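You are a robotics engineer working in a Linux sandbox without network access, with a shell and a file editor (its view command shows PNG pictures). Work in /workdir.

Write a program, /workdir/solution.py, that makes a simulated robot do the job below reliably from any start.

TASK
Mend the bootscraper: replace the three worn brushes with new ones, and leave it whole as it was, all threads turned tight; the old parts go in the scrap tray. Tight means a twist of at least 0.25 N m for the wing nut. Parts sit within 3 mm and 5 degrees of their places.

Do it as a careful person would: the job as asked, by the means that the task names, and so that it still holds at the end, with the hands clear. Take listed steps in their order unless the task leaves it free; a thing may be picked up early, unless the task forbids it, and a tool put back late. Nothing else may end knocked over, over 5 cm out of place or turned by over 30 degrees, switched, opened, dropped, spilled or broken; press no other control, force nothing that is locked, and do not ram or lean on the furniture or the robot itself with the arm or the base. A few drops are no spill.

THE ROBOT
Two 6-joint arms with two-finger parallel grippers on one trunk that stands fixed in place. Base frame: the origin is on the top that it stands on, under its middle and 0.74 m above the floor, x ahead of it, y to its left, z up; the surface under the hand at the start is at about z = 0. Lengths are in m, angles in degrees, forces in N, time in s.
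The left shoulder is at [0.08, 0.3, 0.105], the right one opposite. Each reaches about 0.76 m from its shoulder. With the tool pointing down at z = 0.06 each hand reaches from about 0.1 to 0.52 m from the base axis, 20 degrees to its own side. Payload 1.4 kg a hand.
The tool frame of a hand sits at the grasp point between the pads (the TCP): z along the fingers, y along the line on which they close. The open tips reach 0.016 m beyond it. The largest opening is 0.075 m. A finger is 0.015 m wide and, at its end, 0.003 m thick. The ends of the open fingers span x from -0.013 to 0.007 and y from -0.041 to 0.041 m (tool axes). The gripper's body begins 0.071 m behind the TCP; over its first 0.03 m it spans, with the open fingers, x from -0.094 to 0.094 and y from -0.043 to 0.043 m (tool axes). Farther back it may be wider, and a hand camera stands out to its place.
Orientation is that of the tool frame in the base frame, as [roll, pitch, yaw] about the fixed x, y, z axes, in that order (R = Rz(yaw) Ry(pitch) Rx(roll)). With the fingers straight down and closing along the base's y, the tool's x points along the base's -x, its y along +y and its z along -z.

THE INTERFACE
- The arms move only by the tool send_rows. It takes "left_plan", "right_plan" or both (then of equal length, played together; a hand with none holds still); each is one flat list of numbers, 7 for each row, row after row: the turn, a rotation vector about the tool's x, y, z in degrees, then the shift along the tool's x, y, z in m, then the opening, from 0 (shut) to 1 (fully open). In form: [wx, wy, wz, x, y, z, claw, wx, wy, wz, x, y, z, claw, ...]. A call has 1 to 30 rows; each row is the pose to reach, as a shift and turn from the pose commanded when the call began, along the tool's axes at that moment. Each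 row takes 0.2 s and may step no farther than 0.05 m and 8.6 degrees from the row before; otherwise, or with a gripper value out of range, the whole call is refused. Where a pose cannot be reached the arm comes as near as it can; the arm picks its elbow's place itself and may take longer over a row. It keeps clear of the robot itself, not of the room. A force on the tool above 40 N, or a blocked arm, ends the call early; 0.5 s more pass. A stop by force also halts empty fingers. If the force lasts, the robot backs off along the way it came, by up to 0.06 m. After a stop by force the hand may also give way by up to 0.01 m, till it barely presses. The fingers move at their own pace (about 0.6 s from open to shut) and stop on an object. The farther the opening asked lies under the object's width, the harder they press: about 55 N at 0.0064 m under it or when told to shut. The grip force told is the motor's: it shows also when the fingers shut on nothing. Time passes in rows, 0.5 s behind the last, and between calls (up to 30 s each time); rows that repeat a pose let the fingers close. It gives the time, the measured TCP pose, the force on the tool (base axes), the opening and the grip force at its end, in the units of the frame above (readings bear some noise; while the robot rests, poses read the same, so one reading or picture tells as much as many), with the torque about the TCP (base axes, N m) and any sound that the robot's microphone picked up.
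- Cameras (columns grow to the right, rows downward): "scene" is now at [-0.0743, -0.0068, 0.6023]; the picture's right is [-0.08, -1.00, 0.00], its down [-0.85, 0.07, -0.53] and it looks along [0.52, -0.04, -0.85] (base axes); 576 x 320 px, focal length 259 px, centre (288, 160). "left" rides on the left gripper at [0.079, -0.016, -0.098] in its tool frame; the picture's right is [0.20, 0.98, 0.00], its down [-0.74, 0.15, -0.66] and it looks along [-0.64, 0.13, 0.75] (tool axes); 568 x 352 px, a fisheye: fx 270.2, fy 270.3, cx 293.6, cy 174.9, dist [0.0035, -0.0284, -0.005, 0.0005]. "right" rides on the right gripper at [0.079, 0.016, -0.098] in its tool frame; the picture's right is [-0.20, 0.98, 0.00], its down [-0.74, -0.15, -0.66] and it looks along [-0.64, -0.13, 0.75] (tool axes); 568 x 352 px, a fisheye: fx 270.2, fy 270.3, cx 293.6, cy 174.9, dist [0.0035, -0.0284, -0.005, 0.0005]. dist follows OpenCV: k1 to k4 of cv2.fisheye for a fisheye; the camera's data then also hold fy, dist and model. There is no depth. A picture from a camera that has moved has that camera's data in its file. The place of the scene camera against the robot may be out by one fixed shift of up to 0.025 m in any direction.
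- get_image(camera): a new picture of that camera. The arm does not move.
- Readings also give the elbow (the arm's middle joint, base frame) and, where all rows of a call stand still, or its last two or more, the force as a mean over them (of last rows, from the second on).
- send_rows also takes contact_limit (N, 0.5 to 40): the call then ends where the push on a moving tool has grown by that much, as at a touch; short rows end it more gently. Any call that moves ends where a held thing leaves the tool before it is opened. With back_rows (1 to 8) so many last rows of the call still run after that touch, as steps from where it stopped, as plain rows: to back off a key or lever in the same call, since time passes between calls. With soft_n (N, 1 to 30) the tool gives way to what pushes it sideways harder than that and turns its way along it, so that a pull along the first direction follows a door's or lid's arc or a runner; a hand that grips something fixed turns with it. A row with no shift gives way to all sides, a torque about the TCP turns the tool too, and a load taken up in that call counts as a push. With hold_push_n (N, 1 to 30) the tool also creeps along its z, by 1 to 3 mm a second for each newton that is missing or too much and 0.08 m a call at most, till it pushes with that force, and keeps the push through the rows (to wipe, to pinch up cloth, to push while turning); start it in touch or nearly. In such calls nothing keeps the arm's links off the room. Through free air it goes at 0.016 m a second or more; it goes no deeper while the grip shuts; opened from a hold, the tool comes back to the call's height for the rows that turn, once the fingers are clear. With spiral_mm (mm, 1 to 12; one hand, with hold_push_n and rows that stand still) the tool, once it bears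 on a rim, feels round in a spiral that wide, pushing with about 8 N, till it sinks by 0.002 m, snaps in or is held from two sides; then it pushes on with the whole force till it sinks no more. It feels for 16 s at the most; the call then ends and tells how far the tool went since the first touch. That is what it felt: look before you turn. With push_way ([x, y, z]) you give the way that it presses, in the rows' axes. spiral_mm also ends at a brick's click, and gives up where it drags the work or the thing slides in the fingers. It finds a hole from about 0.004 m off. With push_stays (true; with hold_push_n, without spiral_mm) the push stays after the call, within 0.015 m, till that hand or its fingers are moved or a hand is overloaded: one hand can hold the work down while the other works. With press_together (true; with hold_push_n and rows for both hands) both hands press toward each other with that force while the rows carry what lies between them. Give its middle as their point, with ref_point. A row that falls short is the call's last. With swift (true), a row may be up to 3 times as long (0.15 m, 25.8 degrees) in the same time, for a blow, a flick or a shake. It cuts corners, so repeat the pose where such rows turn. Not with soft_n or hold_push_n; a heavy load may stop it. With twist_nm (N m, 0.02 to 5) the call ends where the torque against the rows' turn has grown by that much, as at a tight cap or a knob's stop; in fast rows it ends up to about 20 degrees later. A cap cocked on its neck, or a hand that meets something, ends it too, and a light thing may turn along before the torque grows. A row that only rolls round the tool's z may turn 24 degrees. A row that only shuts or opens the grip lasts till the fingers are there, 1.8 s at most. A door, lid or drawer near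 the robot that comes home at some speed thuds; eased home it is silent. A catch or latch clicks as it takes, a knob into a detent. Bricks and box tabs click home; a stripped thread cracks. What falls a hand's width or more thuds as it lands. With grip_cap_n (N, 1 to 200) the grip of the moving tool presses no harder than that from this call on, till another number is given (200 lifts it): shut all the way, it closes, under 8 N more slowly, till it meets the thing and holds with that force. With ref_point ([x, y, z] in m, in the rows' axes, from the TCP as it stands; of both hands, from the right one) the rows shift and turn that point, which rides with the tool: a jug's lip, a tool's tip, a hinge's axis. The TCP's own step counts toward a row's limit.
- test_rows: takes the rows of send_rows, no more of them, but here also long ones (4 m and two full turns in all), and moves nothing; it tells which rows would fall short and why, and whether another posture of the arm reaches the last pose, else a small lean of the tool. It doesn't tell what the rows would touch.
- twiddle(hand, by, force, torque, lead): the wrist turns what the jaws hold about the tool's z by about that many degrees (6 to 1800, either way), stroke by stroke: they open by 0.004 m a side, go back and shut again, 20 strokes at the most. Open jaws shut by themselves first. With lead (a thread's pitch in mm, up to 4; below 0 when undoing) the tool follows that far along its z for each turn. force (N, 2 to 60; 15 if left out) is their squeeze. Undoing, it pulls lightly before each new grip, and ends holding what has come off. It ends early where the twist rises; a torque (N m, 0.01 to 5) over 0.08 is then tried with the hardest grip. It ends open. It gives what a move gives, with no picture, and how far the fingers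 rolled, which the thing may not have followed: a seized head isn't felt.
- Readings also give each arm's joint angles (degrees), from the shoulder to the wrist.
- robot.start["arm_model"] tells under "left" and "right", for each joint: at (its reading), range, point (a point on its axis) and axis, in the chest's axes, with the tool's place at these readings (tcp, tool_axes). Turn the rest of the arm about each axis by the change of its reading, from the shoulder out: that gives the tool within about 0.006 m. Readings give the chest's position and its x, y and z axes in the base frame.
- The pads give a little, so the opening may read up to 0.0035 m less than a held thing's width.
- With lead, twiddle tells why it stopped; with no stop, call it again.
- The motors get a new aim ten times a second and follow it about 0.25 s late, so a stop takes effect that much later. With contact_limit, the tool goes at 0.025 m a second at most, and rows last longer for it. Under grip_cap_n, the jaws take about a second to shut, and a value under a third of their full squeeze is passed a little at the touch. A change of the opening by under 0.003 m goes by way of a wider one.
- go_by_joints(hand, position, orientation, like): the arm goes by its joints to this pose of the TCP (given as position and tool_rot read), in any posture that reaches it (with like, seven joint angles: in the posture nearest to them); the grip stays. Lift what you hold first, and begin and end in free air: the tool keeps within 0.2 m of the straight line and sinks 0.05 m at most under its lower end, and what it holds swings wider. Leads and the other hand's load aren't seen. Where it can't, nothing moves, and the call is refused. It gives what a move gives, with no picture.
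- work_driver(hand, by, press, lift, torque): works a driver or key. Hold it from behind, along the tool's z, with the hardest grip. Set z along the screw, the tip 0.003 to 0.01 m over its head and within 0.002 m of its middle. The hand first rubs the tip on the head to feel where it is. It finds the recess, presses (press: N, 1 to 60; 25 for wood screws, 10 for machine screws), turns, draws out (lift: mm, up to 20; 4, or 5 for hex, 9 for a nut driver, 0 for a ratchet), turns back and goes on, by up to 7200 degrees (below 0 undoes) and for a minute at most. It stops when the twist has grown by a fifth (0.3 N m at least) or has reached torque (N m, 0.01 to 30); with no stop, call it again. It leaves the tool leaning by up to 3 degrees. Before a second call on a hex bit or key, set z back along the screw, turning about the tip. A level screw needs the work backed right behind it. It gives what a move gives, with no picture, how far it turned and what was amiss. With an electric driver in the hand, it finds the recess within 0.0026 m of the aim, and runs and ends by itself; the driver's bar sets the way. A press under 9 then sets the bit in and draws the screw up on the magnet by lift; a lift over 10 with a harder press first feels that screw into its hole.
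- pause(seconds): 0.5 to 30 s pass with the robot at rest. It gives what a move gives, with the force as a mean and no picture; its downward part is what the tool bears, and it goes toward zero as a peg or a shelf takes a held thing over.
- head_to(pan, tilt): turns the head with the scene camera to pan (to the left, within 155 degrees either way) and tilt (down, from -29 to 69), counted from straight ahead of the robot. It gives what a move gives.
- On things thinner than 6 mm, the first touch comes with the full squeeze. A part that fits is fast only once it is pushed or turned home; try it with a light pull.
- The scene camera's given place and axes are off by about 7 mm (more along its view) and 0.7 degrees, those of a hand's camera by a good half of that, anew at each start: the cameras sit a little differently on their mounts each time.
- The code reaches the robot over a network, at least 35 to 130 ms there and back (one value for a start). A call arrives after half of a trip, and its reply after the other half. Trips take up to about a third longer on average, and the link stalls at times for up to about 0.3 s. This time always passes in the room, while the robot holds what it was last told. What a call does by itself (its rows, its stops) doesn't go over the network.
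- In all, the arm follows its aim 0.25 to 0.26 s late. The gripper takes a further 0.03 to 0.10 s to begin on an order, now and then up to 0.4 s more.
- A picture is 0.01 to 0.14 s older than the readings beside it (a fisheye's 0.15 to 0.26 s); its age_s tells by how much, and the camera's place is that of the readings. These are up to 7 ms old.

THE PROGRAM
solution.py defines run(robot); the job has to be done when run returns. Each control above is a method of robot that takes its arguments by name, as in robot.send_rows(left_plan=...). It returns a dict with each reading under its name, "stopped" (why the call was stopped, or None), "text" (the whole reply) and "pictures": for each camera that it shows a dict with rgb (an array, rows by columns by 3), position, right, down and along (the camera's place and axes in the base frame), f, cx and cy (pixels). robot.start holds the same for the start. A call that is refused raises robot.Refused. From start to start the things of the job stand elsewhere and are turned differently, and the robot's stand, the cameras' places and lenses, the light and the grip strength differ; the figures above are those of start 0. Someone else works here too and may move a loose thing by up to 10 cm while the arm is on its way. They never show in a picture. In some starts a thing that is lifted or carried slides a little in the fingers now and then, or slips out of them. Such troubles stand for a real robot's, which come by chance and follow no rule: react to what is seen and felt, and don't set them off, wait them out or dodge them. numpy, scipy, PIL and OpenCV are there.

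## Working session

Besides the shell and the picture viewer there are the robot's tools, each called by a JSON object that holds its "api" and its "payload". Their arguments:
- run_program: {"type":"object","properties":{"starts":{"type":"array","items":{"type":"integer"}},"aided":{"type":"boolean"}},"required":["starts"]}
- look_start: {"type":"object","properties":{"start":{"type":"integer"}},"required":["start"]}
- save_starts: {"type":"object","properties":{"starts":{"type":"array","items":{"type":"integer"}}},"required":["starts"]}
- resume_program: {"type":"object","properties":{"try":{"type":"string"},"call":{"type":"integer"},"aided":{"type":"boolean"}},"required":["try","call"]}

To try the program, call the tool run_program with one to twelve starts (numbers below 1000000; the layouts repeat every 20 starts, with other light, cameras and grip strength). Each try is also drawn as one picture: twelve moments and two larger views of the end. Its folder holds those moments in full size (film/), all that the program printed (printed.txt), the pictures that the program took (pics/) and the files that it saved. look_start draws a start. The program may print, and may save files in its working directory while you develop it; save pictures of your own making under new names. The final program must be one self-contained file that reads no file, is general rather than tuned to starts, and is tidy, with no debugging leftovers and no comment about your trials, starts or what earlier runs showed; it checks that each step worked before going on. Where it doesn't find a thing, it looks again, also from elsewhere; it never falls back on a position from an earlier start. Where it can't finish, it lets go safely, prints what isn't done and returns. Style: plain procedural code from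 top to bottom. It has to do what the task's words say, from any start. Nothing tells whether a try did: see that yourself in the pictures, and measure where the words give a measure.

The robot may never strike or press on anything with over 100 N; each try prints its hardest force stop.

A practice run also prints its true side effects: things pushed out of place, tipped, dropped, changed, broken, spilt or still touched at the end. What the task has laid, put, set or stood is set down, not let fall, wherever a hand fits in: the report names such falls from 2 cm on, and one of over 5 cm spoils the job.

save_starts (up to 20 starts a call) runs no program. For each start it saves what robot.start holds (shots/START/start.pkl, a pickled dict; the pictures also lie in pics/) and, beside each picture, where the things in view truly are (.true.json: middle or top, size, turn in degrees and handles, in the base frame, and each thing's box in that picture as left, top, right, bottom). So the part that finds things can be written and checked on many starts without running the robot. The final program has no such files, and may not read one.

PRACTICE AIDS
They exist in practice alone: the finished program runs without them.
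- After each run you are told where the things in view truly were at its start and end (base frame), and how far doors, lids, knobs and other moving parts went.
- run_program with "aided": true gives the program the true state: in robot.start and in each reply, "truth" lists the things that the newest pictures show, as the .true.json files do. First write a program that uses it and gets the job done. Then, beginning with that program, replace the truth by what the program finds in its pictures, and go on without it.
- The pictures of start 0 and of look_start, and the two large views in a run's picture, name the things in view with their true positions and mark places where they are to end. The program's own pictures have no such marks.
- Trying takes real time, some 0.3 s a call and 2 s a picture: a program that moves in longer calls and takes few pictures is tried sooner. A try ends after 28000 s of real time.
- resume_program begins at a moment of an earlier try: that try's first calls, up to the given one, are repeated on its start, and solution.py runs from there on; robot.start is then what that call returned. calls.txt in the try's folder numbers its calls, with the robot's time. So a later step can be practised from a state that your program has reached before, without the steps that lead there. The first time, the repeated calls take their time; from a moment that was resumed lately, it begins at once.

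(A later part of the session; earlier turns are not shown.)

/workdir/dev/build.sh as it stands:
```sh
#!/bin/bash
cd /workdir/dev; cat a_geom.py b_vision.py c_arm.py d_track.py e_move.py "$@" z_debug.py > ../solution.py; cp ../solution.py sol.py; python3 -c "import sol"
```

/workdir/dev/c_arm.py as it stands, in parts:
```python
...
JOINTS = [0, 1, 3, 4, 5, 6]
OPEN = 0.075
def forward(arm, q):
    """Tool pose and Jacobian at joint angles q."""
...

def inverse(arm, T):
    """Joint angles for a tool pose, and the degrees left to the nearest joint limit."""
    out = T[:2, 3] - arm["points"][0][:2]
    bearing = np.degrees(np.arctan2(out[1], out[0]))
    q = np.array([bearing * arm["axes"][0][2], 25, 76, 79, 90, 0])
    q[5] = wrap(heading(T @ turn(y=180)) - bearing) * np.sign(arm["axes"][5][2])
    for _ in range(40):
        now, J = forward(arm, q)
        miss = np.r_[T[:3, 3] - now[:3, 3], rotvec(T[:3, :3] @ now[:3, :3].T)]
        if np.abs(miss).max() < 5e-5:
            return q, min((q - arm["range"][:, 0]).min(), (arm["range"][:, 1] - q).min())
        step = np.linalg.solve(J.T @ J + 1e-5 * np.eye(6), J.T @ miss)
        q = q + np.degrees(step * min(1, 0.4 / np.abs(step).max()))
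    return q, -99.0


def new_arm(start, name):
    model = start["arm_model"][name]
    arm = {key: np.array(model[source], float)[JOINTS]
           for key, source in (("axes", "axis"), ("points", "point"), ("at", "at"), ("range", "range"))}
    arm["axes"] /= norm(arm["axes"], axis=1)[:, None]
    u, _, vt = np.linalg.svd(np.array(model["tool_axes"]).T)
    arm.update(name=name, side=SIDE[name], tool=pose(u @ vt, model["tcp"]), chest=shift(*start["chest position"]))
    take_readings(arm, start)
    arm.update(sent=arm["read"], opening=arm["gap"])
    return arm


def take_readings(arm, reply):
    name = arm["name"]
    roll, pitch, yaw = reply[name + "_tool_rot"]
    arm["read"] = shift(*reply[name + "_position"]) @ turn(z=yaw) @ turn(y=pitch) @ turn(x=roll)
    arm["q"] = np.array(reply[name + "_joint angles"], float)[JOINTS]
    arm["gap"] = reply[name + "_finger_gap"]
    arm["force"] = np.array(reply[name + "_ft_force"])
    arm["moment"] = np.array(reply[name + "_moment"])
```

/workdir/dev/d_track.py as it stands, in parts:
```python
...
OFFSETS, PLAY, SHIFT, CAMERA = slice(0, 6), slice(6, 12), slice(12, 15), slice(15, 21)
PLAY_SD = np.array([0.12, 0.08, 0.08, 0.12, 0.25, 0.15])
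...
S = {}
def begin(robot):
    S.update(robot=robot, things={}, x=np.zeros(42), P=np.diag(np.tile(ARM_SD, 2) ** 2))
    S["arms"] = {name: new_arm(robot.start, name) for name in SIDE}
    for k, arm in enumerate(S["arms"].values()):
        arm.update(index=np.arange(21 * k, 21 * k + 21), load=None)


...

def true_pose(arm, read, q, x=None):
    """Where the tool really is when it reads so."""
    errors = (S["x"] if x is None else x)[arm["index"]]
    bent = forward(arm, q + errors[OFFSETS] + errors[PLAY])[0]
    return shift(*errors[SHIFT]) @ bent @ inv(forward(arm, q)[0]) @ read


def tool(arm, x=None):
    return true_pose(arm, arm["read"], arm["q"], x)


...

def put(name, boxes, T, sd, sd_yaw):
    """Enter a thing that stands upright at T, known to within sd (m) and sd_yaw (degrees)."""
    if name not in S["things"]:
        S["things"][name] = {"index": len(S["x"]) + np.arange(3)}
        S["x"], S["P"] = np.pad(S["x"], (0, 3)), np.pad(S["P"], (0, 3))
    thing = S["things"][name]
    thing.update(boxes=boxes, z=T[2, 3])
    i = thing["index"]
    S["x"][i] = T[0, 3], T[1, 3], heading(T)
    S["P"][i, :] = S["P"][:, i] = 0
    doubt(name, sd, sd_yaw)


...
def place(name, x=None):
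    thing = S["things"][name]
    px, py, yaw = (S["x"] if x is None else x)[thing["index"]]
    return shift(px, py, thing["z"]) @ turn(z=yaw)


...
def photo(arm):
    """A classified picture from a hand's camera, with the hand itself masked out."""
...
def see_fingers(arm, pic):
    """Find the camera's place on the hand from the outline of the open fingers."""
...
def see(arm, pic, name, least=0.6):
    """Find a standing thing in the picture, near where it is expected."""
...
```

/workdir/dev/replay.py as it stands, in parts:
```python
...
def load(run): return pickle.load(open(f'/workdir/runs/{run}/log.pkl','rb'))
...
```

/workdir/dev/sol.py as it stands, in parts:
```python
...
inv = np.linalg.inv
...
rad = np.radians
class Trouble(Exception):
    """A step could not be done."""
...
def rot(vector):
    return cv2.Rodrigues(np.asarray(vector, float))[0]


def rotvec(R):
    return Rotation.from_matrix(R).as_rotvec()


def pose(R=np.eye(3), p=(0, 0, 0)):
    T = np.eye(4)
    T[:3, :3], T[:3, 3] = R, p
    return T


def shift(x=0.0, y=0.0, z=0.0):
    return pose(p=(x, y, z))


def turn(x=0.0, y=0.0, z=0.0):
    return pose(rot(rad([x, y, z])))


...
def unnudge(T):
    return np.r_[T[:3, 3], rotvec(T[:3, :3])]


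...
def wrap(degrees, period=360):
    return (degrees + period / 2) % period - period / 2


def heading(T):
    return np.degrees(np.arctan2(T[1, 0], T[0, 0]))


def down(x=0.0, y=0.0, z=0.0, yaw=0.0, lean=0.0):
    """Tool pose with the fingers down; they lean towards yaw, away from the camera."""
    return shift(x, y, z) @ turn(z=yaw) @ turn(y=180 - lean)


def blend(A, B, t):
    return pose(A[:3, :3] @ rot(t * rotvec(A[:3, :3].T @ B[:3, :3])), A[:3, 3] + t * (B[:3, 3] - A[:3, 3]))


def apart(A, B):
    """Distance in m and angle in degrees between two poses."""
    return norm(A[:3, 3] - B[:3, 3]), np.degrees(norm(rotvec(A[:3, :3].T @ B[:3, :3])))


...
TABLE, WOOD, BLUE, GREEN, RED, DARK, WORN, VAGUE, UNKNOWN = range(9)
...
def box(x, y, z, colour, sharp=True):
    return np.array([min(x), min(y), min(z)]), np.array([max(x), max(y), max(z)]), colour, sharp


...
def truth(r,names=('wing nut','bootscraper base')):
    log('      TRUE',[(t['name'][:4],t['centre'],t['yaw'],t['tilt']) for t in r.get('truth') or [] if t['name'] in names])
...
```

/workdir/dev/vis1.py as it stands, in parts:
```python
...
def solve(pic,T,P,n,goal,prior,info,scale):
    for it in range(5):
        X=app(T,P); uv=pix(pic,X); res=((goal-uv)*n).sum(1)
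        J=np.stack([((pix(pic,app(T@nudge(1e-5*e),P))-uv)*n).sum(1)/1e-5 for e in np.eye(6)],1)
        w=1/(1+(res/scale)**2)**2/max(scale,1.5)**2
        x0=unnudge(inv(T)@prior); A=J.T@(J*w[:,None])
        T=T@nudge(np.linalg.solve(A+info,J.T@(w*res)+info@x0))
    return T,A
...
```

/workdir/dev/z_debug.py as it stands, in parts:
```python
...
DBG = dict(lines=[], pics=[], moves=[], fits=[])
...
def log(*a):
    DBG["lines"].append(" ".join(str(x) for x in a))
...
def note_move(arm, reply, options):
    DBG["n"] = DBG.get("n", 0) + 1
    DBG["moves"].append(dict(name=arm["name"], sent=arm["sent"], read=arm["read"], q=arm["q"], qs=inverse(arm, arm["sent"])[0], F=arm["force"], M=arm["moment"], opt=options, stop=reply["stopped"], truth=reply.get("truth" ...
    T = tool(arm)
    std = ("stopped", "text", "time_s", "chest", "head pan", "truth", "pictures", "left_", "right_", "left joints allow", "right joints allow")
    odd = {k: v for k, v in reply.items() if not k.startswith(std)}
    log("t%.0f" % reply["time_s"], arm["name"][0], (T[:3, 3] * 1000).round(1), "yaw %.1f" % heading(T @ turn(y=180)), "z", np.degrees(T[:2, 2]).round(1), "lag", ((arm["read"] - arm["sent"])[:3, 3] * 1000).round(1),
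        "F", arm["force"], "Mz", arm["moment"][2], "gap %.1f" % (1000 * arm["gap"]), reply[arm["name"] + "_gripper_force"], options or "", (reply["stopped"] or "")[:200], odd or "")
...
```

```bash
cd /workdir/dev; python3 - <<'E'
s=open('c_arm.py').read()
a=s.index('def inverse'); b=s.index('def new_arm')
s=s[:a]+'''def inverse(arm, T, q=None):
    """Joint angles for a tool pose (near q, if given), and the degrees left to the nearest joint limit."""
    if q is None:
        out = bearing(arm, T)
        q = np.array([out * arm["axes"][0][2], 25, 76, 79, 90, wrap(heading(T @ turn(y=180)) - out) * arm["axes"][5][2]])
    for _ in range(30):
        now, J = forward(arm, q)
        miss = np.r_[T[:3, 3] - now[:3, 3], rotvec(T[:3, :3] @ now[:3, :3].T)]
        if np.abs(miss).max() < 2e-5:
            return q, min((q - arm["range"][:, 0]).min(), (arm["range"][:, 1] - q).min())
        step = np.linalg.solve(J.T @ J + 1e-5 * np.eye(6), J.T @ miss)
        q = q + np.degrees(step * min(1, 0.4 / np.abs(step).max()))
    return q, -99.0


def bearing(arm, T):
    """The direction from the shoulder to T, in degrees."""
    x, y = T[:2, 3] - arm["points"][0][:2]
    return np.degrees(np.arctan2(y, x))


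'''+s[b:]
s=s.replace('''    arm.update(sent=arm["read"], opening=arm["gap"])''','''    arm.update(aim=arm["q"], opening=arm["gap"])''')
s=s.replace('''    arm["q"] = np.array(reply[name + "_joint angles"], float)[JOINTS]''','''    arm["q"] = inverse(arm, arm["read"], np.array(reply[name + "_joint angles"], float)[JOINTS])[0]''')
open('c_arm.py','w').write(s)
s=open('d_track.py').read()
a=s.index('def true_pose'); b=s.index('def put(')
s=s[:a]+'''def tool(arm, x=None, q=None):
    """Where the tool really is."""
    errors = (S["x"] if x is None else x)[arm["index"]]
    return shift(*errors[SHIFT]) @ forward(arm, (arm["q"] if q is None else q) + errors[OFFSETS] + errors[PLAY])[0]


def joints_for(arm, T, near=None):
    """The joint readings at which the tool is really at T, and the degrees left to the nearest limit."""
    errors = S["x"][arm["index"]]
    q, margin = inverse(arm, shift(*-errors[SHIFT]) @ T, near)
    q = q - errors[OFFSETS] - errors[PLAY]
    return q, min((q - arm["range"][:, 0]).min(), (arm["range"][:, 1] - q).min()) if margin > -99 else margin


'''+s[b:]
open('d_track.py','w').write(s)
E
cat > e_move.py <<'E'


# ---------------------------------------------------------------- moving

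FRICTION = np.array([0.25, 0.49, 0.48, 0.39, 0.37, 0.3])     # degrees by which each joint trails its aim
STIFFNESS = rad([80, 80, 80, 10, 10, 10])                    # N m per degree


def update(reply):
    """Take in a reply. The play of a joint that has moved is unknown again."""
    for arm in S["arms"].values():
        before = arm["q"]
        take_readings(arm, reply)
        kept = np.exp(-np.abs(arm["q"] - before) / 2)
        i = arm["index"][PLAY]
        S["x"][i] *= kept
        S["P"][i, :] *= kept[:, None]
        S["P"][:, i] *= kept
        S["P"][i, i] += (1 - kept ** 2) * PLAY_SD ** 2
    return reply


def send(arm, aims, opening=None, **options):
    """Send joint aims as rows. Returns why the arm was stopped, or None."""
    arm["opening"] = arm["opening"] if opening is None else opening
    rows, last = [], arm["aim"]
    for aim in aims:
        distance, degrees = apart(forward(arm, last)[0], forward(arm, aim)[0])
        rows += list(np.linspace(last, aim, int(max(distance / 0.045, degrees / 8.3)) + 2)[1:])
        last = aim
    for first in range(0, len(rows), 30):
        back, plan = inv(arm["sent"]), []
        for aim in rows[first:first + 30]:
            arm["aim"], arm["sent"] = aim, forward(arm, aim)[0]
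            six = unnudge(back @ arm["sent"])
            plan += [*np.degrees(six[3:]), *six[:3], np.clip(arm["opening"] / OPEN, 0, 1)]
        reply = update(S["robot"].send_rows(**{arm["name"] + "_plan": [float(v) for v in plan]}, **options))
        note_move(arm, reply, options)  #D
        stopped = reply["stopped"] or next((key for key in reply if "out of reach" in key), None)
        if stopped:
            arm["aim"], arm["sent"] = arm["q"], arm["read"]
            return stopped
    return None


def strain(arm, q, press=0.0):
    """How far the joints must be aimed past q to bear the load and to press down with this force."""
    T, J = forward(arm, q)
    lift = np.array([0, 0, arm["load"]["weight"] if arm["load"] else 0])
    lever = T[:3, :3] @ arm["load"]["pose"][:3, 3] if arm["load"] else np.zeros(3)
    return J.T @ np.r_[lift - [0, 0, press], np.cross(lever, lift)] / STIFFNESS


def follow_joints(arm, path, opening=None, press=0.0, **options):
    """Follow joint readings, one a row, aiming ahead of friction and load."""
    q, aims = arm["q"], []
    lead = arm["aim"] - q - strain(arm, q)
    for goal in path:
        lead = np.clip(lead + 8 * (goal - q), -FRICTION, FRICTION)
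        aims.append(np.clip(goal + lead + strain(arm, goal, press), *(arm["range"] + [0.2, -0.2]).T))
        q = goal
    return send(arm, aims, opening, **options)


def follow(arm, poses, opening=None, **options):
    """Follow true tool poses, one a row."""
    path = [arm["q"]]
    for T in poses:
        path.append(joints_for(arm, leaned(arm, T, 0.8, path[-1]), path[-1])[0])
    return follow_joints(arm, path[1:], opening, **options)


def go(arm, T, opening=None, step=0.02, **options):
    """Go straight to T."""
    start = tool(arm)
    distance, degrees = apart(start, T)
    count = int(max(distance / step, degrees / 6)) + 1
    return follow(arm, [blend(start, T, (k + 1) / count) for k in range(count)], opening, **options)


def swing(arm, T, opening=None):
    """Go to T through free air, joint by joint."""
    T = leaned(arm, T)
    goal = joints_for(arm, T)[0]
    count = int(max(apart(tool(arm), T)[0] / 0.03, np.abs(goal - arm["q"]).max() / 7)) + 1
    return follow_joints(arm, np.linspace(arm["q"], goal, count + 1)[1:], opening)


def settle(arm, T, within=0.0006, tries=5):
    """Creep the last bit to T."""
    for _ in range(tries):
        distance, degrees = apart(tool(arm), T)
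        if distance < within and degrees < 0.6:
            break
        miss = joints_for(arm, leaned(arm, T, 0.8, arm["q"]), arm["q"])[0] - arm["q"]
        lead, way = arm["aim"] - arm["q"] - strain(arm, arm["q"]), np.sign(miss)
        slack = way * np.maximum(0.7 * FRICTION - way * lead, 0) * (np.abs(miss) > [0.05, 0.06, 0.06, 0.1, 0.12, 0.25])
        send(arm, [arm["aim"] + miss + slack])


def leaned(arm, T, margin=2.0, near=None):
    """T, leaned away from the shoulder as far as it takes to be reached."""
    out = rad(bearing(arm, T))
    angle = 0.0
    while angle < 55:
        tilted = pose(rot(rad(angle) * np.array([np.sin(out), -np.cos(out), 0])) @ T[:3, :3], T[:3, 3])
        left = joints_for(arm, tilted, near)[1]
        if left >= margin:
            return tilted
        angle += np.clip((margin - left) / 1.5, 0.1, 5)
    raise Trouble("the %s hand cannot reach %s" % (arm["name"], T[:3, 3].round(2)))


def grip(arm, opening, force=200):
    return send(arm, [arm["aim"]], opening, grip_cap_n=force)
E
sed -i 's/    arm.update(aim=arm\["q"\], opening=arm\["gap"\])/    arm.update(aim=arm["q"], sent=arm["read"], opening=arm["gap"])/' c_arm.py
python3 - <<'E'
s=open('/workdir/dev/z_debug.py').read()
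s=s.replace('qs=inverse(arm, arm["sent"])[0]','qs=arm["aim"]').replace('"lag", ((arm["read"] - arm["sent"])[:3, 3] * 1000).round(1),','"lag", (arm["q"] - arm["aim"]).round(1),')
s=s.replace('DBG["n"] = DBG.get("n", 0) + 1','DBG["truth"] = reply.get("truth") or DBG.get("truth")')
s+='''def truth(*names):
    log('      TRUE', [(t['name'][:5], t['centre'], t['yaw'], t['tilt']) for t in DBG.get('truth') or [] if t['name'].startswith(names)])
'''
open('/workdir/dev/z_debug.py','w').write(s)
E
cat > x3.py <<'E'
def scraper():
    B=[box((-.105,.105),(-.135,.135),(.002,.007),BLUE)]
    for s in(-1,1):
        B+=[box((-.088,.088),(s*.0775,s*.1135),(.022,.086),WOOD),box((-.08,.08),(s*.055,s*.0775),(.046,.084),VAGUE,False),box((-.02,.02),(s*.08,s*.123),(.086,.109),UNKNOWN,False),
            box((-.095,.095),(s*.096,s*.126),(.008,.028),UNKNOWN,False),box((-.085,.085),(s*.05,s*.096),(.008,.03),UNKNOWN,False)]
    for x in(-.062,0,.062): B+=[box((x-.021,x+.021),(-.092,.092),(.008,.022),UNKNOWN,False),box((x-.024,x+.024),(-.08,.08),(.022,.047),UNKNOWN,False)]
    return B
def nut_grip(N,yaw,L): return N@down(0,0,.0205,yaw,L)
def arc(N,a,b,L,rise=0):
    n=int(abs(b-a)/7.5)+1
    return [shift(z=rise*(k+1)/n)@nut_grip(N,a+(b-a)*(k+1)/n,L) for k in range(n)]
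def twirl(arm,N,yaw,turns,L=20):
    way=np.sign(turns); n=15; P=[]
    def at(ph,grow,dz=0):
        return N@turn(z=yaw)@down((.0205+grow)*np.cos(ph),(.015+grow)*np.sin(ph),.0105+dz+.00125*ph/2/np.pi,0,L)@shift(z=-.016)
    go(arm,at(0,.015,.02),0); go(arm,at(0,.015))
    for t in range(0,abs(turns),2):
        follow(arm,[at(way*2*np.pi*k/n,max(0,.015*(1-k/5))) for k in range(t*n+1,(t+2)*n+1)]); truth('wing','boot')
    go(arm,at(way*2*np.pi*abs(turns)-way*.3,.004,.02))
def run(robot):
    begin(robot); arm=S['arms']['right']
    b=[t for t in robot.start['truth'] if t['name']=='bootscraper base'][0]['centre']
    put('base',scraper(),shift(b[0],b[1],0),.003,.5)
    swing(arm,down(.3,-.3,.15)); swing(arm,down(.2,-.3,.10,0,-15)); see_fingers(arm,photo(arm))
    swing(arm,down(.25,-.3,.15))
    s=-1 if b[0]<.36 or b[1]>-.05 else 1
    for x,y,z,yaw in [(-.08,s*.1,.15,0),(0,s*.1-.03,.145,60),(0,s*.1015,.135,90)]:
        swing(arm,place('base')@down(x,y,z,yaw,10)); see(arm,photo(arm),'base')
    N=lambda h: place('base')@shift(0,s*.1015,.086+h)
    beta=bearing(arm,N(0)); L=10; log(S['x'][arm['index']].round(4))
    go(arm,nut_grip(N(0),90,L)); see(arm,photo(arm),'base'); settle(arm,nut_grip(N(0),90,L))
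    grip(arm,0,30); follow(arm,arc(N(0),90,beta+80,L)); truth('wing','boot'); grip(arm,OPEN)
    go(arm,nut_grip(N(.025),beta+80,L)); swing(arm,nut_grip(N(.025),beta,20)); photo(arm)
    twirl(arm,N(0),beta,6); h=.0077
    go(arm,nut_grip(N(h+.015),beta,L),OPEN); see(arm,photo(arm),'base'); truth('wing')
    w=[t for t in DBG['truth'] if t['name']=='wing nut' and abs(t['centre'][1]-N(0)[1,3])<.03][0]['yaw']
    yaw=beta+wrap(w-beta+20,180)-20; yaw0=beta
    for k in range(12):
        follow(arm,arc(N(h+.01),yaw0,yaw,L)); go(arm,nut_grip(N(h),yaw,L)); see(arm,photo(arm),'base'); settle(arm,nut_grip(N(h),yaw,L))
        grip(arm,0,30); follow(arm,arc(N(h),yaw,beta+85,L,.0005)); h+=.00125*(beta+85-yaw)/360; truth('wing','boot')
        z=tool(arm)[2,3]; T=tool(arm); follow(arm,[T,T],press=-5); truth('wing','boot'); up=tool(arm)[2,3]-z; log('UP',up)
        if up>.004: break
        follow(arm,[T,T]); grip(arm,OPEN); yaw0=beta+85; yaw=beta-95
    photo(arm); go(arm,shift(z=.02)@tool(arm)); photo(arm); truth('wing')
    swing(arm,down(.22,-.15,.14,beta,L)); photo(arm); go(arm,nut_grip(shift(.2,-.15,.01),beta,L)); photo(arm);truth('wing')
    go(arm,nut_grip(shift(.2,-.15,-.002),beta,L),step=.004); truth('wing'); grip(arm,OPEN); truth('wing'); photo(arm)
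    go(arm,nut_grip(shift(.2,-.15,.04),beta,L)); photo(arm)
    for yaw in(-45,0,90): swing(arm,nut_grip(shift(.2,-.15,.02),beta+yaw,L)); photo(arm)
    swing(arm,nut_grip(shift(.2,-.15,.12),beta,L)); photo(arm)
E
./build.sh x3.py
```

```text
(no output)
```

{"api": "run_program", "payload": {"starts": [5,0,2], "aided": true}}

```text
start 5: the program ran to its end; ended at 337 s after 183 calls; force stops 2, the hardest at 42 N; side effects: none; picture: runs/006_start5/film.png
truly, at the start (base frame, m): green sole brush middle [0.157, 0.119, 0.019], turned -67.0 degrees; green sole brush middle [0.284, 0.233, 0.019], turned -85.0 degrees; green sole brush middle [0.467, 0.264, 0.019], turned -173.0 degrees; black side brush middle [0.335, 0.028, 0.054], turned 90.0 degrees; black side brush middle [0.335, -0.143, 0.054], turned -90.0 degrees; wing nut middle [0.335, 0.044, 0.097], turned -90.0 degrees; wing nut middle [0.335, -0.159, 0.097], turned -90.0 degrees; worn brush middle [0.273, -0.058, 0.027], turned -90.0 degrees; worn brush middle [0.335, -0.058, 0.027], turned -90.0 degrees; worn brush middle [0.397, -0.058, 0.027], turned -90.0 degrees; scrap top [0.345, -0.358, 0.004], turned -90.0 degrees; scrap tray middle [0.345, -0.358, 0.018], turned -90.0 degrees; bootscraper base middle [0.335, -0.058, 0.05], turned -90.0 degrees; leaflet middle [0.584, -0.049, 0.133], turned -93.0 degrees
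truly, at the end (base frame, m): green sole brush middle [0.157, 0.119, 0.019], turned -67.0 degrees; green sole brush middle [0.284, 0.233, 0.019], turned -85.0 degrees; green sole brush middle [0.467, 0.264, 0.019], turned -173.0 degrees; black side brush middle [0.335, 0.029, 0.054], turned 90.0 degrees; black side brush middle [0.335, -0.143, 0.054], turned -91.0 degrees; wing nut middle [0.335, 0.045, 0.097], turned -90.0 degrees; wing nut middle [0.335, -0.159, 0.105], turned 91.0 degrees; worn brush middle [0.273, -0.057, 0.027], turned -90.0 degrees; worn brush middle [0.335, -0.057, 0.027], turned -90.0 degrees; worn brush middle [0.397, -0.057, 0.027], turned -90.0 degrees; scrap top [0.345, -0.358, 0.004], turned -90.0 degrees; bootscraper base middle [0.335, -0.057, 0.05], turned -90.0 degrees; scrap tray middle [0.345, -0.358, 0.018], turned -90.0 degrees; leaflet middle [0.584, -0.049, 0.133], turned -93.0 degrees

start 0: the program ran to its end; ended at 153 s after 101 calls; force stops 0; side effects: none; picture: runs/006_start0/film.png
truly, at the start (base frame, m): green sole brush middle [0.144, 0.125, 0.019], turned -178.0 degrees; green sole brush middle [0.315, 0.211, 0.019], turned -88.0 degrees; green sole brush middle [0.505, 0.229, 0.019], turned 151.0 degrees; black side brush middle [0.385, -0.022, 0.054], turned 90.0 degrees; black side brush middle [0.385, -0.193, 0.054], turned -90.0 degrees; wing nut middle [0.385, -0.006, 0.097], turned -90.0 degrees; wing nut middle [0.385, -0.209, 0.097], turned -90.0 degrees; worn brush middle [0.323, -0.108, 0.027], turned -90.0 degrees; worn brush middle [0.385, -0.108, 0.027], turned -90.0 degrees; worn brush middle [0.447, -0.108, 0.027], turned -90.0 degrees; scrap top [0.395,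 -0.408, 0.004], turned -90.0 degrees; scrap tray middle [0.395, -0.408, 0.018], turned -90.0 degrees; bootscraper base middle [0.385, -0.108, 0.05], turned -90.0 degrees; leaflet middle [0.639, -0.107, 0.133], turned -90.0 degrees
truly, at the end (base frame, m): green sole brush middle [0.144, 0.125, 0.019], turned -178.0 degrees; green sole brush middle [0.315, 0.211, 0.019], turned -88.0 degrees; green sole brush middle [0.505, 0.229, 0.019], turned 151.0 degrees; black side brush middle [0.385, -0.022, 0.054], turned 90.0 degrees; black side brush middle [0.385, -0.193, 0.054], turned -90.0 degrees; wing nut middle [0.385, -0.005, 0.099], turned 139.0 degrees; wing nut middle [0.385, -0.209, 0.097], turned -90.0 degrees; worn brush middle [0.323, -0.107, 0.027], turned -90.0 degrees; worn brush middle [0.385, -0.107, 0.027], turned -90.0 degrees; worn brush middle [0.447, -0.107, 0.027], turned -90.0 degrees; scrap top [0.395, -0.408, 0.004], turned -90.0 degrees; bootscraper base middle [0.385, -0.107, 0.05], turned -90.0 degrees; scrap tray middle [0.395, -0.408, 0.018], turned -90.0 degrees; leaflet middle [0.639, -0.107, 0.133], turned -90.0 degrees

start 2: the program ran to its end; ended at 333 s after 199 calls; force stops 0; side effects: none; picture: runs/006_start2/film.png
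truly, at the start (base frame, m): green sole brush middle [0.251, 0.257, 0.019], turned -167.0 degrees; green sole brush middle [0.418, 0.327, 0.019], turned -93.0 degrees; green sole brush middle [0.485, 0.283, 0.019], turned -89.0 degrees; black side brush middle [0.385, 0.078, 0.054], turned 90.0 degrees; black side brush middle [0.385, -0.093, 0.054], turned -90.0 degrees; wing nut middle [0.385, 0.094, 0.097], turned -90.0 degrees; wing nut middle [0.385, -0.109, 0.097], turned -90.0 degrees; worn brush middle [0.323, -0.008, 0.027], turned -90.0 degrees; worn brush middle [0.385, -0.008, 0.027], turned -90.0 degrees; worn brush middle [0.447, -0.008, 0.027], turned -90.0 degrees; scrap top [0.395, -0.308, 0.004], turned -90.0 degrees; scrap tray middle [0.395, -0.308, 0.018], turned -90.0 degrees; bootscraper base middle [0.385, -0.008, 0.05], turned -90.0 degrees; leaflet middle [0.631, -0.003, 0.133], turned -93.0 degrees
truly, at the end (base frame, m): green sole brush middle [0.251, 0.257, 0.019], turned -167.0 degrees; green sole brush middle [0.418, 0.327, 0.019], turned -93.0 degrees; green sole brush middle [0.485, 0.283, 0.019], turned -89.0 degrees; black side brush middle [0.385, 0.078, 0.054], turned 90.0 degrees; black side brush middle [0.384, -0.093, 0.054], turned -90.0 degrees; wing nut middle [0.385, 0.094, 0.097], turned -90.0 degrees; wing nut middle [0.199, -0.148, 0.011], turned -128.0 degrees; worn brush middle [0.323, -0.008, 0.027], turned -90.0 degrees; worn brush middle [0.385, -0.008, 0.027], turned -90.0 degrees; worn brush middle [0.447, -0.007, 0.027], turned -90.0 degrees; scrap top [0.395, -0.308, 0.004], turned -90.0 degrees; bootscraper base middle [0.385, -0.008, 0.05], turned -90.0 degrees; scrap tray middle [0.395, -0.308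, 0.018], turned -90.0 degrees; leaflet middle [0.631, -0.003, 0.133], turned -93.0 degrees
```

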